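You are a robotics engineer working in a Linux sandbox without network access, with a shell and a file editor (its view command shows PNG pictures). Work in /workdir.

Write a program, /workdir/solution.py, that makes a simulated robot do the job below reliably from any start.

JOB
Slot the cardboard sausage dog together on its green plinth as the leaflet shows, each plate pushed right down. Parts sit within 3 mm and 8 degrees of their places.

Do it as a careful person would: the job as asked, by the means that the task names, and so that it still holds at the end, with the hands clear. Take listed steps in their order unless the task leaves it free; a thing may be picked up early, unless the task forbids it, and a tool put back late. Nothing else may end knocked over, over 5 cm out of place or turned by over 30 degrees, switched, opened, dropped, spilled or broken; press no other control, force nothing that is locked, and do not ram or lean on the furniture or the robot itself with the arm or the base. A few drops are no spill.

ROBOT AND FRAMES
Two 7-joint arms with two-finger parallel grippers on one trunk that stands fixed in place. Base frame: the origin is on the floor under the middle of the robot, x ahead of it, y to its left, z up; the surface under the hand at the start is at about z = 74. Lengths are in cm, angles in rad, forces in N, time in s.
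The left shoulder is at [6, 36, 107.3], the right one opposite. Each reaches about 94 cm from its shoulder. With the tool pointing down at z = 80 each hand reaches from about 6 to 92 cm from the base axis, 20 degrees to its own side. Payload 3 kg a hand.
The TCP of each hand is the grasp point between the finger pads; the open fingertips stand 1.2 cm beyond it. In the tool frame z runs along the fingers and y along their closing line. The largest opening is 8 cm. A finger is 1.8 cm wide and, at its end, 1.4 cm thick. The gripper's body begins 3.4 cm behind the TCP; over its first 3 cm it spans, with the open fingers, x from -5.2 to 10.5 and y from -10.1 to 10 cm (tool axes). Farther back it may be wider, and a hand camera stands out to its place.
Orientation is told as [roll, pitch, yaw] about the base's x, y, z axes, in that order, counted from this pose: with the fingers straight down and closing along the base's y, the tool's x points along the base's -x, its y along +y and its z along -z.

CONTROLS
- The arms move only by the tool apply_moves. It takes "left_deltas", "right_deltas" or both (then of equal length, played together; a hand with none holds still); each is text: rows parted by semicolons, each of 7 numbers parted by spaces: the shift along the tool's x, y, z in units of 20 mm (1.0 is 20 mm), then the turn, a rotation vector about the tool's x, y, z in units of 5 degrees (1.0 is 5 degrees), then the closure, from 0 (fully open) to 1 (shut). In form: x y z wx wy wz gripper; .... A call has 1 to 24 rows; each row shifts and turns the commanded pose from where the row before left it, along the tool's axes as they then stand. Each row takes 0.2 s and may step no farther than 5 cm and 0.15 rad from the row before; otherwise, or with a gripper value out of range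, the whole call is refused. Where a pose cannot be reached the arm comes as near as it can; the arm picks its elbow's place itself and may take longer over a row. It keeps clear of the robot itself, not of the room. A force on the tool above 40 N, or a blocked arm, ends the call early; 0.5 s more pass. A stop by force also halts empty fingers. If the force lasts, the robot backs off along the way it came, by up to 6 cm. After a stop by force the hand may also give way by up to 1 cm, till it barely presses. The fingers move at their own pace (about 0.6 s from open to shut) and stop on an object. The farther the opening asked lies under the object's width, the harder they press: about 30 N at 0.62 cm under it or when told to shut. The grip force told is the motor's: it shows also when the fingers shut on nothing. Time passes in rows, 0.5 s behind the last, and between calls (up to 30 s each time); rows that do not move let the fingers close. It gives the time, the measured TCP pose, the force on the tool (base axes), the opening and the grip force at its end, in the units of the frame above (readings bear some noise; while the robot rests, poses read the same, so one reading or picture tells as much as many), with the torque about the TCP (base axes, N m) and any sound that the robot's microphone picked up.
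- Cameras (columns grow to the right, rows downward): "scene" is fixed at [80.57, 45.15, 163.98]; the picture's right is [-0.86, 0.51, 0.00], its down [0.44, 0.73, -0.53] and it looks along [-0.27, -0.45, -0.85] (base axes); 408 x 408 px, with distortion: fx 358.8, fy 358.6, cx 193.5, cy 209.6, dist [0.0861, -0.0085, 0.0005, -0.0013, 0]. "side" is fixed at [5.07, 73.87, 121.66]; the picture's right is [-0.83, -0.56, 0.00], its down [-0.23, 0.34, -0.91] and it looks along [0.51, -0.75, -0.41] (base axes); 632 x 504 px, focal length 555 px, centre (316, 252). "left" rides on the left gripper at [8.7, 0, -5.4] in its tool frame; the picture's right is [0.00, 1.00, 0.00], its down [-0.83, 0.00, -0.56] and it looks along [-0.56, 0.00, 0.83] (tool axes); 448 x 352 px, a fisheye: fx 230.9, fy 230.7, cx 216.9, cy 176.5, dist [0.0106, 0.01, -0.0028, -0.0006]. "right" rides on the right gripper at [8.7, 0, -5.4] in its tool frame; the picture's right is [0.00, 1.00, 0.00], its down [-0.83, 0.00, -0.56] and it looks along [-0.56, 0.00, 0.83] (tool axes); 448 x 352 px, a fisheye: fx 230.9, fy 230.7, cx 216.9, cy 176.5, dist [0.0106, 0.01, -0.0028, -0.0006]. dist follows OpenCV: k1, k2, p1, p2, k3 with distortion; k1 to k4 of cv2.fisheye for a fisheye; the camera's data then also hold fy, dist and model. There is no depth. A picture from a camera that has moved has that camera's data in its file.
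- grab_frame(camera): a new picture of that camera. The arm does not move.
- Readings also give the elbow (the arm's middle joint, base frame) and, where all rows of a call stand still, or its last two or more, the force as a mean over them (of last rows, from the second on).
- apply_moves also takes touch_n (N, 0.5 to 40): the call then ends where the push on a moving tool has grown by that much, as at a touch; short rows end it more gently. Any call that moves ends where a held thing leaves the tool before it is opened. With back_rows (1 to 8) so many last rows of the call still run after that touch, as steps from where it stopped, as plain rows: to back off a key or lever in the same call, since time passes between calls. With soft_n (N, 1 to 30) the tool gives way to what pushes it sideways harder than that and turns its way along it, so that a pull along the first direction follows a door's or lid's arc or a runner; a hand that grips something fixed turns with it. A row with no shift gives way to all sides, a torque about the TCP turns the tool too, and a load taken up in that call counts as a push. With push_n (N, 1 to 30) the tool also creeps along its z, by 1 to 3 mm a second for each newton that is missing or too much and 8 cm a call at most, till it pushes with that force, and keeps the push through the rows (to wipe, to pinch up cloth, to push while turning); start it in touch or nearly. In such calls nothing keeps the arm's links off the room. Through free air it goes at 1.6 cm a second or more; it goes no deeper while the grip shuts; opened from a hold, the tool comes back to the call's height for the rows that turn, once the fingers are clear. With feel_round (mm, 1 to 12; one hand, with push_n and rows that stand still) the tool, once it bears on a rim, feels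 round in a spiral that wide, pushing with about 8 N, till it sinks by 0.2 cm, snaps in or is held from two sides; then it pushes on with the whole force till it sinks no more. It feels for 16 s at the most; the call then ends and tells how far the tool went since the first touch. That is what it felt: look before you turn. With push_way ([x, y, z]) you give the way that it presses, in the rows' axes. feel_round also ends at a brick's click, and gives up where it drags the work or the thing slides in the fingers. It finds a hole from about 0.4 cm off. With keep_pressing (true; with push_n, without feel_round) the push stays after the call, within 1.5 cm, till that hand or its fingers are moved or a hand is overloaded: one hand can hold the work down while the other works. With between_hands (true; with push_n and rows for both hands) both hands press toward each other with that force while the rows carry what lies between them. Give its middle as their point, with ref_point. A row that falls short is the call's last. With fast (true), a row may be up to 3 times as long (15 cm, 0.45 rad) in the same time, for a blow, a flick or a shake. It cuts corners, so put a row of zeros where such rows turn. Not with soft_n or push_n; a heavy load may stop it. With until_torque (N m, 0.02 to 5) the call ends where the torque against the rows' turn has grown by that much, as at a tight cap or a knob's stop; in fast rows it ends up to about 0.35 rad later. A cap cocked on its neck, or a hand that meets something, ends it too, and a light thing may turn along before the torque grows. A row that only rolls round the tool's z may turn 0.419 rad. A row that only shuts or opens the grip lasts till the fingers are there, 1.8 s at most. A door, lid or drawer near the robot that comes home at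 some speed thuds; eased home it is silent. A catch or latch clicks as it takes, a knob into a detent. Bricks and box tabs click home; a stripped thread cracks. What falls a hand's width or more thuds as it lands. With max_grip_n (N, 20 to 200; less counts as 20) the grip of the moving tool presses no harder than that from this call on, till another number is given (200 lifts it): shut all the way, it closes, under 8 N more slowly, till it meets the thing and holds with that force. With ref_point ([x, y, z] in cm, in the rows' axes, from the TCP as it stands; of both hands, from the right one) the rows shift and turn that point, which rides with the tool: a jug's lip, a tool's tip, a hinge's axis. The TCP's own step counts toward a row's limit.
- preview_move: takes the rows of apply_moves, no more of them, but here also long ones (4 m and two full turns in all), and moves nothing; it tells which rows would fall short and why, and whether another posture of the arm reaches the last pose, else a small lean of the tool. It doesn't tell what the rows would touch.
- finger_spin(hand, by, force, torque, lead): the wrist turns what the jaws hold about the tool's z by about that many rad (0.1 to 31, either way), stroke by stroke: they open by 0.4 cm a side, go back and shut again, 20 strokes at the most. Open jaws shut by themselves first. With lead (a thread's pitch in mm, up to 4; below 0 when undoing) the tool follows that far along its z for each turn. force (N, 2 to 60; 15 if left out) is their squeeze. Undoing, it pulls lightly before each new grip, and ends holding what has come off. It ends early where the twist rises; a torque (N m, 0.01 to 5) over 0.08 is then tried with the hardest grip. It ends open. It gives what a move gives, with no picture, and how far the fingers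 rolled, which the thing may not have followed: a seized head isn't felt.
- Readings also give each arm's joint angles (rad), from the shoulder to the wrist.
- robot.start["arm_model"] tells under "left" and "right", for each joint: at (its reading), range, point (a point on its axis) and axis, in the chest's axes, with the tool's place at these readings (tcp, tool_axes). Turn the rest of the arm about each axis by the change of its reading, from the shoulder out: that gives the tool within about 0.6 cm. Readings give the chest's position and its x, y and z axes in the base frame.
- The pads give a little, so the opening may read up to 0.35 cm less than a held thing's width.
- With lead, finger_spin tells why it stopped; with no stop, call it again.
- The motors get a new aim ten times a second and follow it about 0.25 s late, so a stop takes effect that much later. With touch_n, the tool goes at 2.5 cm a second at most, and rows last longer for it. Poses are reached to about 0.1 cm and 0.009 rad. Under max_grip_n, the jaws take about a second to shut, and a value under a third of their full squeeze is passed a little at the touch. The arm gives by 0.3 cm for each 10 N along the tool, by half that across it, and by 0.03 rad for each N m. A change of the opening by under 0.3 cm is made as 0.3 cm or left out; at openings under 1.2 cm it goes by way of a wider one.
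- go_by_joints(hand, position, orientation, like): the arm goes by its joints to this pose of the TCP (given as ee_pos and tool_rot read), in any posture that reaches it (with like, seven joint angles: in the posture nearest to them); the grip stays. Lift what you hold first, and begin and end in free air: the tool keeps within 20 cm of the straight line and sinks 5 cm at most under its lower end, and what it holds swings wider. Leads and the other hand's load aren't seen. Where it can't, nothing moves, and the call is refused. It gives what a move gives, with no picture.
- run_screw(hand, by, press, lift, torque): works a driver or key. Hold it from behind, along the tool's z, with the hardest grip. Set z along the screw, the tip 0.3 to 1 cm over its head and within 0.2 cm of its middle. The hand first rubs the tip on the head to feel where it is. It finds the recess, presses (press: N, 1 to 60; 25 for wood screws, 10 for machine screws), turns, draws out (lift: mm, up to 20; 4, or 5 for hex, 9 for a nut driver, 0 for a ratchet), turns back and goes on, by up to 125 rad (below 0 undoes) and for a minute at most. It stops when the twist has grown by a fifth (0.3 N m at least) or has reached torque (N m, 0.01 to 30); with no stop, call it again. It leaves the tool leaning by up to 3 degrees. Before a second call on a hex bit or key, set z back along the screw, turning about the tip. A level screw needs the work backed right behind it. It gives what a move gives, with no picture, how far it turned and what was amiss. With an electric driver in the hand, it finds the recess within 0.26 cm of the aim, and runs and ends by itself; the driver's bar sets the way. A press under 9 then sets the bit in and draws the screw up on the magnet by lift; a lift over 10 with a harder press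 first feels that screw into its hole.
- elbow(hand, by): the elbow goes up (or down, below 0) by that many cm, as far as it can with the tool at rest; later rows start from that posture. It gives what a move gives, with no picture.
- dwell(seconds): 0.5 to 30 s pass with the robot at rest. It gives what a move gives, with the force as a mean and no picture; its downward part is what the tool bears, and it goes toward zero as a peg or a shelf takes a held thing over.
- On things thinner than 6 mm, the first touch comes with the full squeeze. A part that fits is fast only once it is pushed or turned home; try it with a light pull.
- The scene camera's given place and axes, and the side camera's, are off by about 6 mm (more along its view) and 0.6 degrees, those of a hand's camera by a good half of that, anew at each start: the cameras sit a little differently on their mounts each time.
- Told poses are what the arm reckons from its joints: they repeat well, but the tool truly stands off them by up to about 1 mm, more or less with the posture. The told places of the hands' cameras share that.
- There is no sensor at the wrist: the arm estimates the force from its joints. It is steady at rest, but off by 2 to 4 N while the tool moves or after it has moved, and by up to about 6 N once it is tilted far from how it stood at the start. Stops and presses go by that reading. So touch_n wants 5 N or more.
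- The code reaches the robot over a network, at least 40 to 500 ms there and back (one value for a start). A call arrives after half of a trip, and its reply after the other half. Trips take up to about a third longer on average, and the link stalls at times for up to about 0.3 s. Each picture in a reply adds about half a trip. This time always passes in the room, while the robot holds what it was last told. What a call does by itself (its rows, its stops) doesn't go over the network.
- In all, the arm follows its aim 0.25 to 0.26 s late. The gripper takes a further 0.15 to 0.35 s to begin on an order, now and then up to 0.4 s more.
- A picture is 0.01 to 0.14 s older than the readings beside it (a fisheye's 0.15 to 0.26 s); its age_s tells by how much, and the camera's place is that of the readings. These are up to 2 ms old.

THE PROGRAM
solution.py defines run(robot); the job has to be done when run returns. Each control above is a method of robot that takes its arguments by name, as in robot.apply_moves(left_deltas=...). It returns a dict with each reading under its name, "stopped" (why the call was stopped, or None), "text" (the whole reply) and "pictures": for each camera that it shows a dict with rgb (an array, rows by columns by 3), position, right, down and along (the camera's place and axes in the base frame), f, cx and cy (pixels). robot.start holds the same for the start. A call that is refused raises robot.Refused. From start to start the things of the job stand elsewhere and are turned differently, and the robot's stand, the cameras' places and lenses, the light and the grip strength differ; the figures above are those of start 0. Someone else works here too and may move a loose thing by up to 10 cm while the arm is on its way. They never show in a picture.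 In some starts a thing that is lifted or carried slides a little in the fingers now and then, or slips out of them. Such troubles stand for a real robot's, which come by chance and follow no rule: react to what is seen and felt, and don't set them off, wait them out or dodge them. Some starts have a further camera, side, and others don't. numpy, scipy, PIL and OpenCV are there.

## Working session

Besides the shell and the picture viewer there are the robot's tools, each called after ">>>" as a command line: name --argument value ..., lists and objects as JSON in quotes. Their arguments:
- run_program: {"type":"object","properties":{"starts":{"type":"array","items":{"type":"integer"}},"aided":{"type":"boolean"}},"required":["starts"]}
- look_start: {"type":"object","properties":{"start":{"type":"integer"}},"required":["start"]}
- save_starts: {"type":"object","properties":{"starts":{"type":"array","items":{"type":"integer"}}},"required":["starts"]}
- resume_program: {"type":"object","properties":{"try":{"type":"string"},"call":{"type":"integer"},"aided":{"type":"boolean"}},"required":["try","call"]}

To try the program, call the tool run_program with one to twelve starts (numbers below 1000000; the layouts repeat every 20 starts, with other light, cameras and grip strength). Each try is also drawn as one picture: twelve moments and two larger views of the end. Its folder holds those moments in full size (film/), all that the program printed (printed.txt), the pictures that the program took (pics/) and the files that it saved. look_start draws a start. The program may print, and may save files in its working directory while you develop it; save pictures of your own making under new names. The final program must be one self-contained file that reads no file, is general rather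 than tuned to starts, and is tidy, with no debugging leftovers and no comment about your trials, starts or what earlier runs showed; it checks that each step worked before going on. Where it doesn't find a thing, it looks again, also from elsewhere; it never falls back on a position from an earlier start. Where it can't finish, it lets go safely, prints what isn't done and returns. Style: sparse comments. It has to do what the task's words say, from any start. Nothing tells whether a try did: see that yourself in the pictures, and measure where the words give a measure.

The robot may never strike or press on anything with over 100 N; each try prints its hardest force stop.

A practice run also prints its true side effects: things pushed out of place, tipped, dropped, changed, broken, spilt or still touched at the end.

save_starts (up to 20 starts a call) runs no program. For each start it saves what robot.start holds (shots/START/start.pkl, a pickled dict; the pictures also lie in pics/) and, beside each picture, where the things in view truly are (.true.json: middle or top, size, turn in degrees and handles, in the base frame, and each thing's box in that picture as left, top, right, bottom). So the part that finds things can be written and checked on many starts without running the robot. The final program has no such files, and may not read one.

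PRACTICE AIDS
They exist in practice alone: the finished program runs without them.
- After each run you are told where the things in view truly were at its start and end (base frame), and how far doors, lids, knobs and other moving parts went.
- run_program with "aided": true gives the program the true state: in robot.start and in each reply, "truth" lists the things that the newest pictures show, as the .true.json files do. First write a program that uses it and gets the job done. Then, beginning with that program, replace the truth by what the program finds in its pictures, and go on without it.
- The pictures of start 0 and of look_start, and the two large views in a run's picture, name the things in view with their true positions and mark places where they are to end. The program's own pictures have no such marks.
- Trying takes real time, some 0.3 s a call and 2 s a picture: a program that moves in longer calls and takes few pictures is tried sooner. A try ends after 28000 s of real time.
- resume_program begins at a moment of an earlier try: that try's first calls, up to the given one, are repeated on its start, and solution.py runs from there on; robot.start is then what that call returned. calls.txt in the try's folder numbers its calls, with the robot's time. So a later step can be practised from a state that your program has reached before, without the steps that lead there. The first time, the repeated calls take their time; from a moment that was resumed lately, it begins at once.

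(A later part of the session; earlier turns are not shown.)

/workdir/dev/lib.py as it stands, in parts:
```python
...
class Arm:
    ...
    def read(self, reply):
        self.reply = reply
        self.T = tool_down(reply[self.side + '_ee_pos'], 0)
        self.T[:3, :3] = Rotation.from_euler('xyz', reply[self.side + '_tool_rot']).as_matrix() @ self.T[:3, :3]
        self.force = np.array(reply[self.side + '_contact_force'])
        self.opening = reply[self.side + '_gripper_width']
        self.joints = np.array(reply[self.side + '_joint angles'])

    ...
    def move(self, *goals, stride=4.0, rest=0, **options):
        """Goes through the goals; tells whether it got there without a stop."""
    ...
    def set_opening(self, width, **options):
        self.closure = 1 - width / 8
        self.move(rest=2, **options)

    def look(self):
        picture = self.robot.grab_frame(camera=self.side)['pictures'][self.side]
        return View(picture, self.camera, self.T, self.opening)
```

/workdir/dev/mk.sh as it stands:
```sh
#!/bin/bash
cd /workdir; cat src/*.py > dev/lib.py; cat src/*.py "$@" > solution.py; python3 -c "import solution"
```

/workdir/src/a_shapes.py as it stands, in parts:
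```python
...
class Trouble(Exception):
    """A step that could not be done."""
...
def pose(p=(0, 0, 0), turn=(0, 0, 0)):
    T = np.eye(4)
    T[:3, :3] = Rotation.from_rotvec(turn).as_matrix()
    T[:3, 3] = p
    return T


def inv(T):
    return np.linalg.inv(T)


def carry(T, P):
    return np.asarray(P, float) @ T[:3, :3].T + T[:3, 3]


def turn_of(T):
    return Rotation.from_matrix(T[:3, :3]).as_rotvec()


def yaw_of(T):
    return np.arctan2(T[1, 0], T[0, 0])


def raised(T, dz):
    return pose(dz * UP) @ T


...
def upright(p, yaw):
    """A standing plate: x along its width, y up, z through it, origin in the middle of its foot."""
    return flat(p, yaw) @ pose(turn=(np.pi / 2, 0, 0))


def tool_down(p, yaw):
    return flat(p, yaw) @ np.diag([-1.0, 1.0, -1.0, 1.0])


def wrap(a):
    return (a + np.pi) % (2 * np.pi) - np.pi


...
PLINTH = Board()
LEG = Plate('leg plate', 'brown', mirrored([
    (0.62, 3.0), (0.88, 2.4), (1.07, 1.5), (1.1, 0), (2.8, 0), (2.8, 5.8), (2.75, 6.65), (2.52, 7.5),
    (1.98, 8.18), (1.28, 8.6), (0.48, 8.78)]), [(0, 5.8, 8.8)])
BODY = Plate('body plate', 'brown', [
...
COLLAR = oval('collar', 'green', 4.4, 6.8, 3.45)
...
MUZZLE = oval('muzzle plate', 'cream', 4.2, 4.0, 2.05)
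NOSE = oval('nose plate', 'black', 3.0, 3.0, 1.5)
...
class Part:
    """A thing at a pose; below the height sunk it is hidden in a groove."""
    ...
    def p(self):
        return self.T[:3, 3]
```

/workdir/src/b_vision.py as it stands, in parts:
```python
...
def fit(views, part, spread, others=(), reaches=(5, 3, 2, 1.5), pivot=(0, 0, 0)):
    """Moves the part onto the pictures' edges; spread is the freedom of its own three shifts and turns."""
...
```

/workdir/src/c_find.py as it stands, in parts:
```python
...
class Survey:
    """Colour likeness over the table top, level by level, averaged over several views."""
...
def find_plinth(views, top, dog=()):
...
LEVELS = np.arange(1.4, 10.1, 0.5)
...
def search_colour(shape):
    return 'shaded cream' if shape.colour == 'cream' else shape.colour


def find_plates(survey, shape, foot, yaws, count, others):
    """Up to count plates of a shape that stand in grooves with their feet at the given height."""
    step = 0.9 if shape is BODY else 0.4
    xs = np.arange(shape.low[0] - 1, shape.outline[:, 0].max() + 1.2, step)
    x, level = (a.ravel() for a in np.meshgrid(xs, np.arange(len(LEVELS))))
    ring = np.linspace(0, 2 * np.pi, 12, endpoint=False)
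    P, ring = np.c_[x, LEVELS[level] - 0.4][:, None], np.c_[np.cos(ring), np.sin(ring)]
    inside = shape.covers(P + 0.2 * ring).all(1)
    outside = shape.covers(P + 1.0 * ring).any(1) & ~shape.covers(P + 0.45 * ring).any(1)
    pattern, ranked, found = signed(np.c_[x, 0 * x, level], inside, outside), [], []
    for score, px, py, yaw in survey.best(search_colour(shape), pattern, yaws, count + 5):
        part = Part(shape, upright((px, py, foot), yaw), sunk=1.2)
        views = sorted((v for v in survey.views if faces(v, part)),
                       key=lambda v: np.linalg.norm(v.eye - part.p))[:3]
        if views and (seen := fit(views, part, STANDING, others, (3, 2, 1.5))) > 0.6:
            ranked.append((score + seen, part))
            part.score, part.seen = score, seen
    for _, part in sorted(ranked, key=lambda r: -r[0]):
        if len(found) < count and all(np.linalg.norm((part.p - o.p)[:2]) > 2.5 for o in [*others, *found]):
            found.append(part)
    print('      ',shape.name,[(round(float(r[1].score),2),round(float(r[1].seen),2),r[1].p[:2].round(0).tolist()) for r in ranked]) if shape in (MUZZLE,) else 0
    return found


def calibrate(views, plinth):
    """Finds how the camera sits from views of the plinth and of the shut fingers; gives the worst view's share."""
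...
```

View /workdir/v.png

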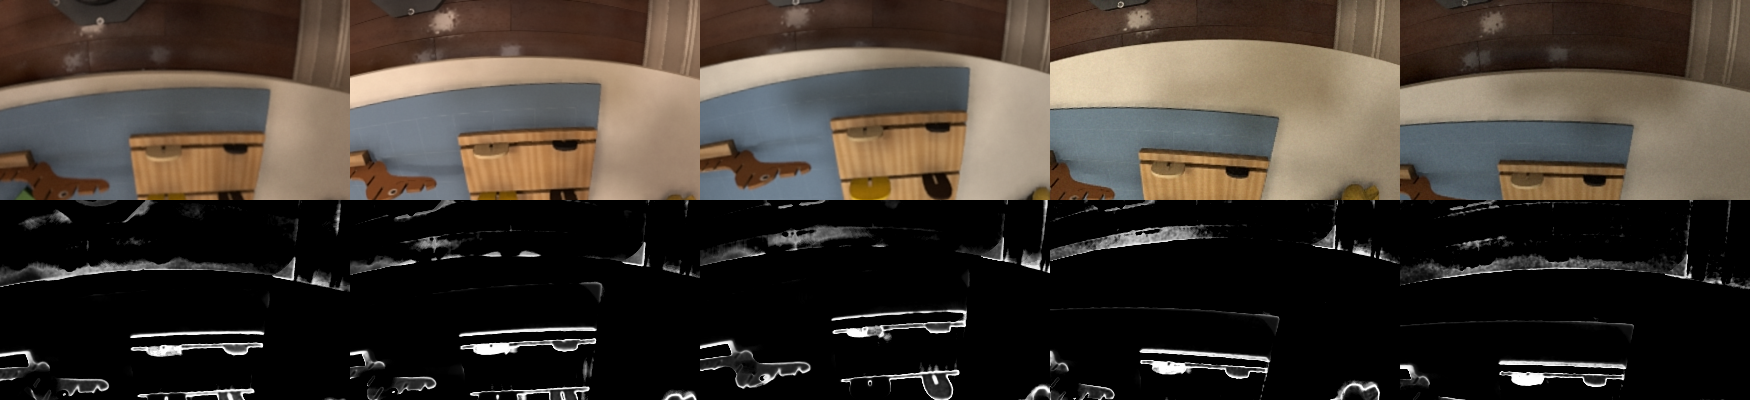

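```bash
cd /workdir/src; python3 - <<'EOF'
s=open('c_find.py').read()
import re
s=re.sub(r"    print\('      '.*\n","",s); s=s.replace("            part.score, part.seen = score, seen\n","")
s=s.replace("""        views = sorted((v for v in survey.views if faces""","""        if shape is MUZZLE and all(np.linalg.norm(part.p - o.p) > 13 for o in others if o.shape is not BODY):
            continue
        views = sorted((v for v in survey.views if faces""")
open('c_find.py','w').write(s)
EOF
cat > e_job.py <<'EOF'


# ---------------------------------------------------------------- the job

TIP = 1.2
FLIP = pose(turn=(0, np.pi, 0))
# how a plate is held: the fingers' offset from its middle, and how far they reach down over it
HOLDS = {LEG: (0, 2.0), BODY: (0, 2.4), COLLAR: (1.4, 1.9), MUZZLE: (1.35, 1.7), NOSE: (1.2, 1.0)}


def grip_of(shape):
    offset, depth = HOLDS.get(shape, (0, 1.4))
    top = 4.2 if shape is BODY else shape.height
    return pose((offset, top - depth + TIP, 0), (np.pi / 2, 0, 0))


def crossing(host, slot, shape):
    """Where a plate sits when it is right down in a slot of the host."""
    x, end, _ = host.shape.slots[slot]
    return host.T @ pose((x, end - shape.slots[0][1], 0), (0, -np.pi / 2, 0))


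def levelled(T):
    return upright(T[:3, 3], yaw_of(T))


class Job:
    def __init__(self, robot):
        self.robot = robot
        self.arms = self.left, self.right = Arm(robot, 'left'), Arm(robot, 'right')
        self.plinth, self.floor = None, 74.3
        self.waiting, self.dog = [], []

    @property
    def high(self):
        return self.floor + 22.5

    def go(self, arm, *goals, **options):
        if not arm.move(*goals, **options):
            raise Trouble(f'the {arm.side} arm did not get there: ' + str(arm.reply['stopped']) + arm.reply['text'][-500:])

    def travel(self, arm, goal, height=None, **options):
        z = max(self.high if height is None else height, goal[2, 3])
        self.go(arm, raised(arm.aim, max(z - arm.aim[2, 3], 0)), raised(goal, z - goal[2, 3]), goal, **options)

    def view_from(self, arm, goal, height=None):
        self.travel(arm, goal, height, rest=1)
        return arm.look()

    def park(self, arm):
        self.travel(arm, tool_down((48, arm.sign * 40 + 4, self.floor + 27), 0))

    def within_reach(self, arm, p, radius=73):
        d = (p - arm.shoulder)[:2]
        return arm.shoulder[:2] + d * min(1, radius / np.linalg.norm(d))

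    def survey(self):
        views = [self.view_from(arm, tool_down((46, arm.sign * 28 + 4, self.floor + 27.5), 0)) for arm in self.arms]
        self.plinth = find_plinth(views, self.floor + PLINTH.HEIGHT)
        x, y, top = self.plinth.p
        views, tops = [], []
        for arm in self.arms:
            for dx in (-22, -10):
                views.append(self.view_from(arm, tool_down((x + dx, y + 29 * arm.sign, top + 20), 0)))
            shots = [self.view_from(arm, tool_down((44, y + 8 * arm.sign, top + 17), 0), 0)]
            views += shots
            over = self.within_reach(arm, self.plinth.p)
            for yaw, z in ((-1.57, 17), (-0.8, 14), (0.8, 14)):
                shots.append(self.view_from(arm, tool_down((*over, top + z), yaw * arm.sign), 0))
            arm.closure = 1
            shots.append(self.view_from(arm, tool_down((x - 6, y, top + 7), 0), top + 12))
            arm.closure = 0.75
            seen = calibrate(shots, self.plinth)
            print('cal', seen, arm.camera.mount, self.plinth.p)
            tops.append(self.plinth.p[2])
            self.park(arm)
        self.floor = np.mean(tops) - PLINTH.HEIGHT
        survey = Survey(views, self.floor + LEVELS, {search_colour(s) for s in KIT})
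        for shape, count in KIT.items():
            yaws = np.radians(np.arange(-102, -77, 2 if shape is BODY else 6))
            self.waiting += find_plates(survey, shape, self.floor + (0.6 if shape is BODY else 0.4), yaws, count, self.waiting)
        print(len(self.waiting), 'parts')

    def settle(self, arm, goal, point):
        """Brings a point of the tool to where the goal has it, against the play in the joints."""
        for _ in range(5):
            error = carry(goal, point) - carry(arm.T, point)
            if np.linalg.norm(error[:2]) < 0.03 and abs(error[2]) < 0.06:
                break
            arm.move(pose(0.6 * error) @ arm.aim)
        return error

    def take(self, arm, part):
        shape, others = part.shape, self.waiting + self.dog
        grip = grip_of(shape)
        if part.T[1, 0] * arm.sign < 0:
            if shape is BODY:
                grip = FLIP @ grip
            else:
                part.T = part.T @ FLIP
        clear = max(o.p[2] + o.shape.height for o in others if np.linalg.norm(o.p - part.p) < 25) + TIP + 1
        arm.closure = 0.75
        ahead = (part.T @ grip)[:3, 3]
        views = [self.view_from(arm, tool_down((ahead[0] - 2.5, ahead[1], clear), wrap(yaw_of(part.T) * 2 + np.pi) / 2))]
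        above = levelled(part.T) @ grip
        views.append(self.view_from(arm, raised(above, clear - above[2, 3]), 0))
        before = part.T
        seen = fit(views, part, (0.3, 0.15, 0.3, 0.03, 0.03, 0.005), others, pivot=(0, 1, 0))
        print('take', shape.name, round(seen, 2), (inv(before) @ part.T)[:3, 3], turn_of(inv(before) @ part.T), part.p)
        goal = levelled(part.T) @ grip
        self.go(arm, raised(goal, 2.2), goal, stride=1.0)
        e = self.settle(arm, goal, (0, 0, 0))
        arm.set_opening(0)
        part.held = inv(arm.T) @ levelled(part.T)
        nominal = inv(grip)
        nominal[[0, 2], 3] = part.held[[0, 2], 3]
        part.held = nominal
        print('  gripped', arm.opening, arm.reply[arm.side + '_gripper_force'], arm.force, e, part.held[:3, 3])
        self.go(arm, raised(arm.aim, 2), stride=0.5)
        print('  lifted', arm.opening, arm.force)
        self.waiting.remove(part)
        part.sunk = 0

    def check_hold(self, arm, part, view):
        part.T = view.tool @ part.held
        trial = Part(part.shape, part.T)
        seen = fit([view], trial, (0.15, 0.1, 0.15, 0.01, 0.01, 0.001), self.dog, pivot=(0, part.shape.height - 1, 0))
        d = inv(part.T) @ trial.T
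        print('  hold', round(seen, 2), d[:3, 3], turn_of(d))
        return trial
EOF
cat > ../dev/t_a.py <<'EOF'

import pickle
np.set_printoptions(precision=3,suppress=True,linewidth=200)
def tr(arm,name):
    print('  TRUTH',[(t['name'],t['centre'],t['yaw'],t['tilt'],t['foot_top_z']) for t in arm.robot.grab_frame(camera=arm.side).get('truth',[]) if any(n in t['name'] for n in name)])
def creep(arm,goal,dz,step,limit=12):
    z0=goal[2,3]
    for k in range(int(round(dz/step))):
        ok=arm.move(raised(arm.aim,-step),rest=1)
        print('    %.2f'%(arm.aim[2,3]-z0),arm.p-goal[:3,3],arm.force,arm.reply['stopped'] or '',arm.reply.get('sound',''))
        if not ok or arm.force[2]>limit: break
def run(robot):
    J=Job(robot); J.survey()
    for arm,s in ((J.left,-9.6),(J.right,9.6)):
        leg=max((p for p in J.waiting if p.shape is LEG),key=lambda p:p.p[1]*arm.sign)
        J.take(arm,leg)
        tgt=lambda: J.plinth.T@upright((s,0,-1.4),-np.pi/2)
        v=J.view_from(arm,raised(tgt()@inv(leg.held),3.4))
        t=J.check_hold(arm,leg,v); leg.held=inv(v.tool)@t.T
        print('plinth',fit([v],J.plinth,(.3,.3,.05,.001,.001,.02),[t]),J.plinth.p)
        goal=tgt()@inv(leg.held)
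        J.go(arm,raised(goal,1.7),stride=.5); print(J.settle(arm,raised(goal,1.7),leg.held[:3,3]))
        creep(arm,goal,2.0,.2)
        arm.set_opening(1.2); print(arm.opening); J.go(arm,raised(arm.aim,5),stride=1)
        leg.T=tgt(); J.dog.append(leg); tr(arm,['leg','plinth']); J.park(arm)
    pickle.dump((J.plinth.T,J.floor,[(p.shape.name,p.T) for p in J.waiting],[(p.shape.name,p.T) for p in J.dog],[a.camera for a in J.arms][0].mount,J.right.camera.mount),open('state.pkl','wb'))
EOF
../dev/mk.sh dev/t_a.py
```

```text
(no output)
```

>>> run_program --starts '[0]' --aided true

```text
start 0: the program ran to its end; ended at 121 s after 83 calls; force stops 1, the hardest at 41 N; side effects: none; picture: runs/007_start0/film.png
truly, at the start (base frame, cm): green plinth middle [64.2, 1.5, 75.3], turned -90.0 degrees; body plate middle [49.2, 3.5, 79.8], turned -90.0 degrees; leg plate middle [69.6, 36.9, 79.4], turned -90.0 degrees; leg plate middle [69.9, -21.1, 79.4], turned -90.0 degrees; red rib middle [62.3, 28.1, 78.2], turned -90.0 degrees; yellow rib middle [54.9, 28.0, 77.9], turned -90.0 degrees; red rib middle [62.5, -29.9, 78.2], turned -90.0 degrees; yellow rib middle [55.1, -30.0, 77.9], turned -90.0 degrees; blue rib middle [47.7, -21.2, 77.7], turned -90.0 degrees; yellow rib middle [47.7, -30.0, 77.9], turned -90.0 degrees; blue rib middle [55.1, -21.2, 77.7], turned -90.0 degrees; green collar middle [62.2, 36.9, 78.4], turned -90.0 degrees; head plate middle [69.7, 28.1, 77.7], turned -90.0 degrees; muzzle plate middle [47.5, 28.0, 77.0], turned -90.0 degrees; nose plate middle [47.4, 36.8, 76.5], turned -90.0 degrees; ear plate middle [54.8, 36.8, 78.2], turned -90.0 degrees
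truly, at the end (base frame, cm): green plinth middle [64.2, 1.5, 75.3], turned -90.0 degrees; body plate middle [48.8, 3.5, 79.8], turned -90.0 degrees; leg plate middle [64.1, 11.1, 80.8], turned 1.0 degrees; leg plate middle [64.6, -8.2, 81.8], turned -179.0 degrees; red rib middle [72.4, 3.9, 79.6], turned 1.0 degrees; yellow rib middle [72.4, -3.5, 79.3], turned 1.0 degrees; red rib middle [62.4, -29.9, 78.2], turned -89.0 degrees; yellow rib middle [55.0, -30.0, 77.9], turned -89.0 degrees; blue rib middle [47.5, -21.2, 77.7], turned -90.0 degrees; yellow rib middle [47.6, -30.0, 77.9], turned -89.0 degrees; blue rib middle [54.9, -21.2, 77.7], turned -90.0 degrees; green collar middle [63.4, 3.7, 79.8], turned 1.0 degrees; head plate middle [72.3, 11.3, 79.1], turned 1.0 degrees; muzzle plate middle [72.2, -10.9, 78.4], turned 1.0 degrees; nose plate middle [63.5, -11.1, 77.9], turned 1.0 degrees; ear plate middle [63.6, -3.7, 79.6], turned 1.0 degrees
cal 0.98 [-0.225 -0.413  0.215  0.008 -0.012  0.005] [64.137  1.386 76.066]
cal 1.0 [-0.259 -0.093  0.664  0.008 -0.003 -0.   ] [63.955  1.509 76.17 ]
15 parts
take leg plate 0.79 [-0.046 -0.147 -0.031] [-0.     0.016 -0.   ] [69.824 36.828 74.995]
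  gripped 0.41 29.8 [-2.1  0.7  1.7] [0.034 0.038 0.025] [-0.007 -0.     7.954]
  lifted 0.39 [ 0.2  0.4 -1.2]
  hold 0.85 [ 0.186  0.081 -0.103] [ 0.004 -0.001  0.   ]
plinth 0.12690355329949238 [64.113  1.379 76.173]
[-0.02  -0.002 -0.042]
    1.46 [ 0.031 -0.023  1.732] [0.  3.1 6.4]  
    1.26 [ 0.051 -0.043  1.722] [-1.4  3.7 10.4]  
    1.06 [ 0.071 -0.053  1.722] [-2.7  4.  14.2]  
1.19
  TRUTH [('green plinth', [64.2, 1.5, 75.3], -90.0, 0, [74.6, 76.0]), ('leg plate', [64.1, 11.1, 80.8], 1.0, 0, [76.4, 85.2]), ('leg plate', [69.9, -21.1, 79.4], -90.0, 0, [75.0, 83.8])]
take leg plate 0.88 [0.062 0.153 0.273] [-0.038  0.001  0.002] [ 69.601 -21.082  75.39 ]
  gripped 0.39 30.2 [3.  0.1 0.7] [0.021 0.028 0.01 ] [-0.01  -0.     7.989]
  lifted 0.39 [1.5 1.  0.1]
  hold 0.97 [ 0.223 -0.159  0.003] [0.002 0.003 0.   ]
plinth 0.03167420814479638 [64.076  1.294 76.169]
[-0.387 -0.113 -1.01 ]
    0.70 [0.18  0.123 2.673] [ 3.6 -0.9 36.1]  
1.19
  TRUTH [('green plinth', [64.2, 1.5, 75.3], -90.0, 0, [74.6, 76.0]), ('leg plate', [64.1, 11.1, 80.8], 1.0, 0, [76.4, 85.2]), ('leg plate', [64.6, -8.2, 81.8], -179.0, 0, [77.4, 86.2])]
```

View /workdir/runs/007_start0/film.png

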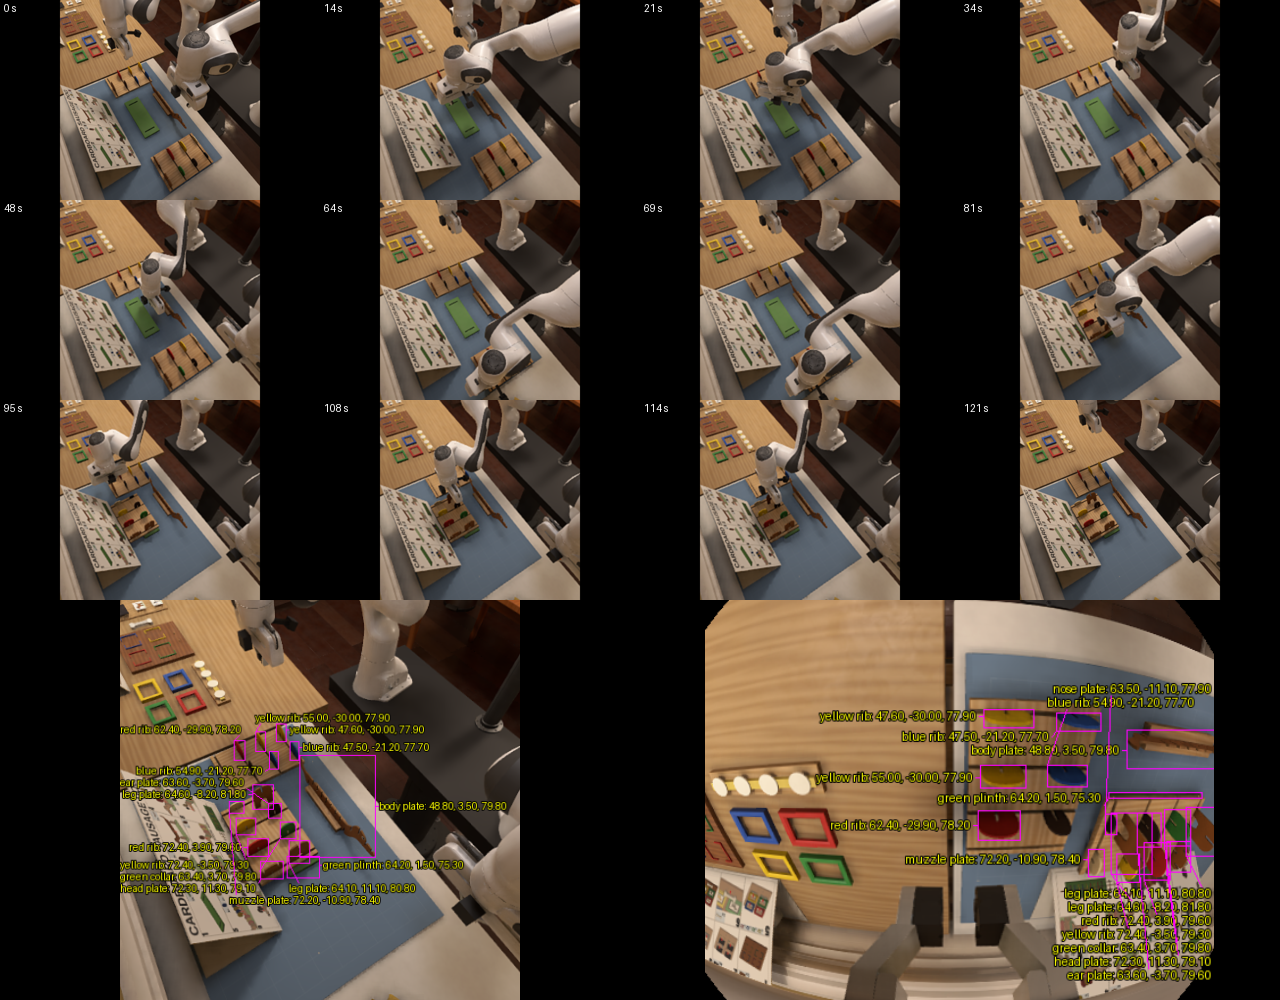

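```bash
cd /workdir && cat dev/mk.sh && wc -l src/*.py && cat src/a_shapes.py src/b_vision.py
```

```text
#!/bin/bash
cd /workdir; cat src/*.py > dev/lib.py; cat src/*.py "$@" > solution.py; python3 -c "import solution"
  217 src/a_shapes.py
  167 src/b_vision.py
  127 src/c_find.py
   71 src/d_arm.py
  130 src/e_job.py
  712 total
"""Slots the cardboard sausage dog together on its plinth. Lengths in cm, angles in rad."""
import cv2
import numpy as np
from scipy.ndimage import gaussian_filter1d
from scipy.optimize import least_squares
from scipy.spatial.transform import Rotation

UP = np.array([0.0, 0.0, 1.0])
THICK = 0.4
SLOT = 0.46


class Trouble(Exception):
    """A step that could not be done."""


# ---------------------------------------------------------------- poses

def pose(p=(0, 0, 0), turn=(0, 0, 0)):
    T = np.eye(4)
    T[:3, :3] = Rotation.from_rotvec(turn).as_matrix()
    T[:3, 3] = p
    return T


def inv(T):
    return np.linalg.inv(T)


def carry(T, P):
    return np.asarray(P, float) @ T[:3, :3].T + T[:3, 3]


def turn_of(T):
    return Rotation.from_matrix(T[:3, :3]).as_rotvec()


def yaw_of(T):
    return np.arctan2(T[1, 0], T[0, 0])


def raised(T, dz):
    return pose(dz * UP) @ T


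def flat(p, yaw):
    return pose(p, yaw * UP)


def upright(p, yaw):
    """A standing plate: x along its width, y up, z through it, origin in the middle of its foot."""
    return flat(p, yaw) @ pose(turn=(np.pi / 2, 0, 0))


def tool_down(p, yaw):
    return flat(p, yaw) @ np.diag([-1.0, 1.0, -1.0, 1.0])


def wrap(a):
    return (a + np.pi) % (2 * np.pi) - np.pi


# ---------------------------------------------------------------- the kit

# log(R/G), log(B/G) and log brightness against the blue mat, and their spreads
COLOURS = {
    'plinth': ((-0.15, -0.67, -0.2), (0.13, 0.22, 0.7)),
    'brown': ((0.66, -0.8, -0.7), (0.14, 0.25, 0.55)),
    'red': ((1.35, -0.42, -0.85), (0.3, 0.25, 0.6)),
    'yellow': ((0.4, -1.75, -0.45), (0.16, 0.5, 0.6)),
    'blue': ((-0.25, 0.38, -0.7), (0.16, 0.15, 0.5)),
    'green': ((-0.42, -0.85, -0.9), (0.18, 0.28, 0.55)),
    'dark': ((0.45, -0.42, -1.4), (0.13, 0.2, 0.42)),
    'black': ((0.26, -0.25, -1.65), (0.11, 0.18, 0.45)),
    'cream': ((0.31, -0.45, -0.2), (0.09, 0.14, 0.5)),
}


class Plate:
    """A plate's shape: a clockwise outline and slots given as (x, y of the end, y of the mouth)."""
    RES = 0.02

    def __init__(self, name, colour, outline, slots):
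        self.name, self.colour, self.slots = name, colour, slots
        self.outline = outline = np.array(outline, float)
        self.low = outline.min(0) - 0.1
        self.height = outline[:, 1].max()
        size = ((outline.max(0) + 0.1 - self.low) / self.RES).astype(int)
        self.mask = np.zeros(size[::-1], np.uint8)
        cv2.fillPoly(self.mask, [self.cell(outline)], 1)
        for x, end, mouth in slots:
            far = mouth + 3 * np.sign(mouth - end)
            a, b = self.cell([(x - SLOT / 2, end), (x + SLOT / 2, far)]).tolist()
            cv2.rectangle(self.mask, a, b, 0, -1)
        ring = np.vstack([outline, outline[:1]])
        arc = np.r_[0, np.cumsum(np.linalg.norm(np.diff(ring, axis=0), axis=1))]
        at = np.arange(0, arc[-1], 0.15)
        self.rim = np.c_[np.interp(at, arc, ring[:, 0]), np.interp(at, arc, ring[:, 1])]
        along = np.roll(self.rim, -1, 0) - np.roll(self.rim, 1, 0)
        self.rim_normal = np.c_[-along[:, 1], along[:, 0]] / np.linalg.norm(along, axis=1)[:, None]
        self.plain = np.ones(len(at), bool)
        points, normals = [], []
        for x, end, mouth in slots:
            way = np.sign(mouth - end)
            self.plain &= (abs(self.rim[:, 0] - x) > 0.42) | ((self.rim[:, 1] - end) * way < 0)
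            for y in np.arange(0.25, abs(mouth - end) - 0.4, 0.15):
                points += [(x + side * SLOT / 2, end + way * y) for side in (1, -1)]
                normals += [(-1, 0), (1, 0)]
            points += [(x - 0.04, end), (x + 0.04, end)]
            normals += [(0, way)] * 2
        self.points = np.vstack([self.rim[self.plain], points])
        self.normals = np.vstack([self.rim_normal[self.plain], normals])

    def cell(self, P):
        return np.round((np.asarray(P) - self.low) / self.RES).astype(np.int32)

    def covers(self, P):
        c = np.clip(self.cell(P), 0, np.array(self.mask.shape[::-1]) - 1)
        return self.mask[c[..., 1], c[..., 0]] > 0

    def hides(self, P, eye):
        """Which points lie behind the plate, seen from eye; all in the plate's frame."""
        d = eye - P
        span = np.linalg.norm(d, axis=1)
        dz = np.where(abs(d[:, 2]) < 1e-6, 1e-6, d[:, 2])
        a, b = (-0.45 * THICK - P[:, 2]) / dz, (0.45 * THICK - P[:, 2]) / dz
        near, far = np.maximum(np.minimum(a, b), 0.1 / span), np.minimum(np.maximum(a, b), 1)
        t = near[:, None] + (far - near)[:, None] * np.linspace(0, 1, 12)
        return (far > near) & self.covers(P[:, None, :2] + t[..., None] * d[:, None, :2]).any(1)

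    def edges(self, eye):
        """Points, tangents and outward directions of the silhouette seen from eye."""
        rim_seen = np.sum(self.normals * (eye[:2] - self.points), 1) > 0
        out = []
        for side in (1, -1):
            k = rim_seen != (side * eye[2] > THICK / 2)
            if self.colour == 'cream' and abs(eye[2]) > 3:  # only its shaded face stands out from the wood
                k = np.full(len(k), side * eye[2] > 0)
            P, N, one = self.points[k], self.normals[k], np.ones(k.sum())
            out.append((np.c_[P, side * THICK / 2 * one], np.c_[-N[:, 1], N[:, 0], 0 * one], np.c_[N, side * one]))
        facing = np.sum(self.rim_normal * (eye[:2] - self.rim), 1) > 0
        k = (facing != np.roll(facing, 1)) & self.plain
        one = np.ones(k.sum())
        for z in (-0.09, -0.03, 0.03, 0.09):
            out.append((np.c_[self.rim[k], z * one], np.outer(one, UP), np.c_[self.rim_normal[k], 0 * one]))
        return [np.vstack(x) for x in zip(*out)]


class Board:
    """The plinth's shape: x along its length, z up, origin in the middle of its top."""
    name, colour = 'plinth', 'plinth'
    HEIGHT = 1.4

    def __init__(self):
        rows = []
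        for cx, hx, hy, step, out in ((0, 12.415, 4.44, 0.4, 1), (9.6, 0.285, 2.85, 0.15, -1),
                                      (-9.6, 0.285, 2.85, 0.15, -1)):
            for s in (1, -1):
                xs = np.arange(0.3 - hx, hx - 0.29, step) if out > 0 else (-0.1, -0.03, 0.03, 0.1)
                rows += [(cx + x, s * hy, 0, 1, 0, 0, 0, s * out, 0, out) for x in xs]
                rows += [(cx + s * hx, y, 0, 0, 1, 0, s * out, 0, 0, out)
                         for y in np.arange(0.3 - hy, hy - 0.29, step)]
        self.rows = np.array(rows, float)

    def hides(self, P, eye):
        return np.zeros(len(P), bool)

    def edges(self, eye):
        r = self.rows
        r = r[(r[:, 9] < 0) | (np.sum(r[:, 6:9] * (eye - r[:, :3]), 1) < -0.3)]
        return r[:, :3], r[:, 3:6], r[:, 6:9]


def oval(name, colour, width, height, depth, slots=()):
    a = np.linspace(2 * np.pi, 0, 180, endpoint=False)
    x, y = (np.sign(c) * abs(c) ** 0.8 for c in (np.cos(a), np.sin(a)))
    return Plate(name, colour, np.c_[width / 2 * x, height / 2 * (1 + y)], [(0, depth, 0), *slots])


def mirrored(half):
    return [(-x, y) for x, y in half] + half[::-1]


PLINTH = Board()
LEG = Plate('leg plate', 'brown', mirrored([
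    (0.62, 3.0), (0.88, 2.4), (1.07, 1.5), (1.1, 0), (2.8, 0), (2.8, 5.8), (2.75, 6.65), (2.52, 7.5),
    (1.98, 8.18), (1.28, 8.6), (0.48, 8.78)]), [(0, 5.8, 8.8)])
BODY = Plate('body plate', 'brown', [
    (-21.73, 6.18), (-21.53, 6.68), (-21.07, 6.9), (-20.46, 7.02), (-19.14, 7.18), (-18.32, 7.31),
    (-17.66, 7.62), (-17.3, 8.15), (-16.45, 8.8), (-15.54, 9.13), (-14.88, 9.17), (-14.14, 9.0), (-13.25, 8.41),
    (-12.67, 7.58), (-12.02, 6.49), (-11.14, 5.38), (-10.4, 4.85), (-9.56, 4.34), (-8.36, 4.18), (9.35, 4.18),
    (10.85, 4.04), (11.85, 3.89), (12.67, 4.2), (13.47, 4.83), (14.22, 6.17), (14.9, 7.06), (15.38, 7.4),
    (15.4, 6.61), (14.99, 5.0), (14.4, 3.79), (13.56, 3.19), (12.41, 2.57), (11.75, 1.53), (10.88, 0.39),
    (10.16, 0), (-10.46, 0), (-11.34, 0.55), (-12.14, 1.34), (-13.12, 2.66), (-14.12, 3.67), (-15.13, 4.24),
    (-17.16, 4.62), (-19.17, 4.82), (-20.69, 5.0), (-21.35, 5.45)],
    [(-20.43, 6.12, 7.0), (-18.03, 6.02, 7.35), (-14.81, 6.54, 9.15), (-12.0, 3.93, 6.1), (-9.6, 2.2, 0),
     (9.6, 2.2, 0), *((2.4 * k, 2.2, 4.2) for k in range(-3, 4))])
RED = oval('red rib', 'red', 5.8, 6.4, 3.25)
YELLOW = oval('yellow rib', 'yellow', 5.4, 5.8, 2.95)
BLUE = oval('blue rib', 'blue', 5.0, 5.4, 2.75)
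COLLAR = oval('collar', 'green', 4.4, 6.8, 3.45)
HEAD = oval('head plate', 'brown', 6.2, 5.4, 2.2, [(-2, 3.2, 4.8), (2, 3.2, 4.8)])
MUZZLE = oval('muzzle plate', 'cream', 4.2, 4.0, 2.05)
NOSE = oval('nose plate', 'black', 3.0, 3.0, 1.5)
EAR = oval('ear plate', 'dark', 3.6, 6.4, 3.45)
KIT = {LEG: 2, BODY: 1, RED: 2, YELLOW: 3, BLUE: 2, COLLAR: 1, HEAD: 1, NOSE: 1, EAR: 2, MUZZLE: 1}


class Part:
    """A thing at a pose; below the height sunk it is hidden in a groove."""

    def __init__(self, shape, T, sunk=0.0):
        self.shape, self.T, self.sunk = shape, T, sunk

    @property
    def p(self):
        return self.T[:3, 3]


# ---------------------------------------------------------------- seeing

def log_colour(rgb):
    x = np.log(np.maximum(rgb, 0) + 12.0)
    return np.stack([x[..., 0] - x[..., 1], x[..., 2] - x[..., 1], x.mean(-1)], -1)


class Camera:
    """What is learnt about a hand's camera: how it sits off its told place, and the mat's colour in it."""

    def __init__(self):
        self.mount = np.zeros(6)
        self.mat = None


class View:
    def __init__(self, picture, camera, tool, opening):
        self.picture, self.camera, self.tool, self.opening = picture, camera, tool, opening
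        self.rgb = np.asarray(picture['rgb'], np.float32)
        self.told_eye = np.array(picture['position'], float)
        self.told_axes = np.array([picture[k] for k in ('right', 'down', 'along')], float)
        self.colours = log_colour(cv2.GaussianBlur(self.rgb, (0, 0), 0.7))
        self.maps = {}
        c = self.colours
        mat = c[(c[..., 0] < -0.03) & (c[..., 1] > 0) & (c[..., 1] < 0.3) & (c[..., 2] > 3.9)]
        self.mat = np.median(mat, 0) if len(mat) > 4000 else camera.mat
        if self.mat is None:
            self.mat = np.array([-0.08, 0.06, np.median(c[..., 2])])
        if camera.mat is None and len(mat) > 4000:
            camera.mat = self.mat
        self.clear = self.clear_of_hand()

    @property
    def eye(self):
        return self.told_eye + self.camera.mount[:3] @ self.told_axes

    @property
    def axes(self):
        return Rotation.from_rotvec(self.camera.mount[3:]).as_matrix() @ self.told_axes

    def project(self, P):
        q = (P - self.eye) @ self.axes.T
        pic, k = self.picture, self.picture['dist']
        r = np.hypot(q[..., 0], q[..., 1]) + 1e-9
        a = np.minimum(np.arctan2(r, q[..., 2]), 1.5)
        a2 = a * a
        s = a * (1 + a2 * (k[0] + a2 * (k[1] + a2 * (k[2] + a2 * k[3])))) / r
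        return np.stack([pic['f'] * q[..., 0] * s + pic['cx'], pic['fy'] * q[..., 1] * s + pic['cy']], -1)

    def clear_of_hand(self):
        h, w = self.rgb.shape[:2]
        clear = np.zeros((h, w), np.float32)
        cv2.circle(clear, (w // 2, h // 2), int(0.53 * w), 1, -1)
        clear[:4] = clear[-24:] = clear[:, :4] = clear[:, -4:] = 0
        for side in (1, -1):
            for stations in (((1.35, -0.06, 1.6), (-1.1, -0.06, 1.9)), ((-0.6, 0.5, 1.9), (-3.6, 0.8, 3.4))):
                corners = [(x, side * (self.opening / 2 + y), z)
                           for z, *ys in stations for y in ys for x in (-1.15, 1.15)]
                hull = cv2.convexHull(self.project(carry(self.tool, corners)).round().astype(np.int32))
                cv2.fillConvexPoly(clear, hull, 0)
        return clear

    def like(self, colour):
        if colour == 'shaded cream' and colour not in self.maps:
            light = self.colours[..., 2]
            around = cv2.medianBlur((light * 45).astype(np.uint8), 45) / 45
            self.maps[colour] = (self.like('cream') * np.clip((around - light - 0.08) / 0.15, 0, 1)).astype(np.float32)
        if colour not in self.maps:
            mean, spread = COLOURS[colour]
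            d2 = np.sum(((self.colours - self.mat - mean) / spread) ** 2, -1)
            self.maps[colour] = (1 / (1 + (d2 / 5) ** 2)).astype(np.float32)
        return self.maps[colour]

    @staticmethod
    def sample(image, uv, how=cv2.INTER_LINEAR):
        grid = uv.astype(np.float32).reshape(-1, 2)
        n = len(grid)
        grid = np.vstack([grid, np.zeros((-n % 512 + 512, 2), np.float32)]).reshape(-1, 512, 2)
        out = cv2.remap(image, grid, None, how, borderValue=0)
        return out.reshape(-1, *image.shape[2:])[:n].reshape(*uv.shape[:-1], *image.shape[2:])

    def outline(self, part, others=()):
        """The part's silhouette points that should show: in its own frame, in the picture, and their normals."""
        P, T, N = part.shape.edges(carry(inv(part.T), self.eye))
        keep = P[:, 1] > part.sunk if part.sunk else np.ones(len(P), bool)
        P, T, N = P[keep], T[keep], N[keep]
        uv = self.project(carry(part.T, P))
        t = self.project(carry(part.T, P + 0.01 * T)) - uv
        length = np.linalg.norm(t, axis=1) + 1e-9
        n = np.c_[-t[:, 1], t[:, 0]] / length[:, None]
        n *= np.sign(np.sum(n * (self.project(carry(part.T, P + 0.01 * N)) - uv), 1))[:, None]
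        keep = (self.sample(self.clear, uv) > 0.99) & (length > 0.015)
        beside = carry(part.T, P + 0.04 * N)
        for other in (part, *(o for o in others if o is not part)):
            back = inv(other.T)
            keep &= ~other.shape.hides(carry(back, beside), carry(back, self.eye))
        return P[keep], uv[keep], n[keep]

    def find_edges(self, uv, n, reach, colour=None, sign=0):
        """The offset of the best colour step along each normal, and whether there is one."""
        d = np.arange(-reach - 3, reach + 3.01, 0.5)
        line = uv[:, None] + d[None, :, None] * n[:, None]
        t = np.c_[-n[:, 1], n[:, 0]][:, None]
        profile = sum(self.sample(self.rgb, line + k * t, cv2.INTER_CUBIC) for k in (-0.8, 0, 0.8)) / 3
        slope = 2 * gaussian_filter1d(profile, 1.4, axis=1, order=1)
        step = np.linalg.norm(slope, axis=2)
        good = (abs(d) <= reach) & (step > 2.5) & (step >= np.roll(step, 1, 1)) & (step > np.roll(step, -1, 1))
        score = np.sqrt(step) * np.exp(-0.5 * (d / reach) ** 2)
        if sign:
            good &= sign * slope.sum(2) > 0
        if colour:
            like = self.sample(self.like(colour), line)
            inner, outer = np.roll(like, 4, 1), np.roll(like, -4, 1)
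            good &= inner > 0.2
            score *= inner * (1.3 - outer)
            if colour == 'plinth':
                good &= (outer < 0.3) | (slope.sum(2) < 0)
            if colour == 'cream':
                good &= step > 0.06 * profile.mean(2)
        i, rows = np.clip((score * good).argmax(1), 1, len(d) - 2), np.arange(len(uv))
        a, b, c = (step[rows, i + k] for k in (-1, 0, 1))
        return d[i] + 0.25 * (a - c) / np.minimum(a - 2 * b + c, -1e-6), good[rows, i]

    def match(self, part, others, reach):
        """Silhouette points, the picture's edges next to them, their normals, and how many should show."""
        P, uv, n = self.outline(part, others)
        if not len(P):
            return P, uv, n, 0
        offset, ok = self.find_edges(uv, n, reach, part.shape.colour)
        return P[ok], (uv + offset[:, None] * n)[ok], n[ok], len(P)


def misfit(view, T, match):
    P, uv, n, _ = match
    return np.sum((view.project(carry(T, P)) - uv) * n, 1)


def agreement(views, part, others=()):
    """The share of the part's silhouette that the pictures bear out."""
    matches = [v.match(part, others, 2) for v in views]
    hits = sum(np.sum(abs(misfit(v, part.T, m)) < 1.0) for v, m in zip(views, matches))
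    return hits / max(sum(m[3] for m in matches), 25)


def fit(views, part, spread, others=(), reaches=(5, 3, 2, 1.5), pivot=(0, 0, 0)):
    """Moves the part onto the pictures' edges; spread is the freedom of its own three shifts and turns."""
    start, spread, x = part.T @ pose(pivot), np.array(spread, float), np.zeros(6)

    def placed(x):
        return start @ pose(x[:3] * spread[:3], x[3:] * spread[3:]) @ pose(-np.array(pivot))

    for reach in reaches:
        matches = [v.match(part, others, reach) for v in views]

        def errors(x):
            T = placed(x)
            return np.concatenate([misfit(v, T, m) for v, m in zip(views, matches)])

        for _ in range(4):
            r = errors(x)
            J = np.stack([(errors(x + 1e-3 * e) - r) / 1e-3 for e in np.eye(6)], 1)
            w = 1.5 / (1 + (r / (0.3 * reach)) ** 2)
            x = x - np.linalg.solve(J.T @ (J * w[:, None]) + np.eye(6), J.T @ (w * r) + x)
        part.T = placed(x)
    return agreement(views, part, others)
```

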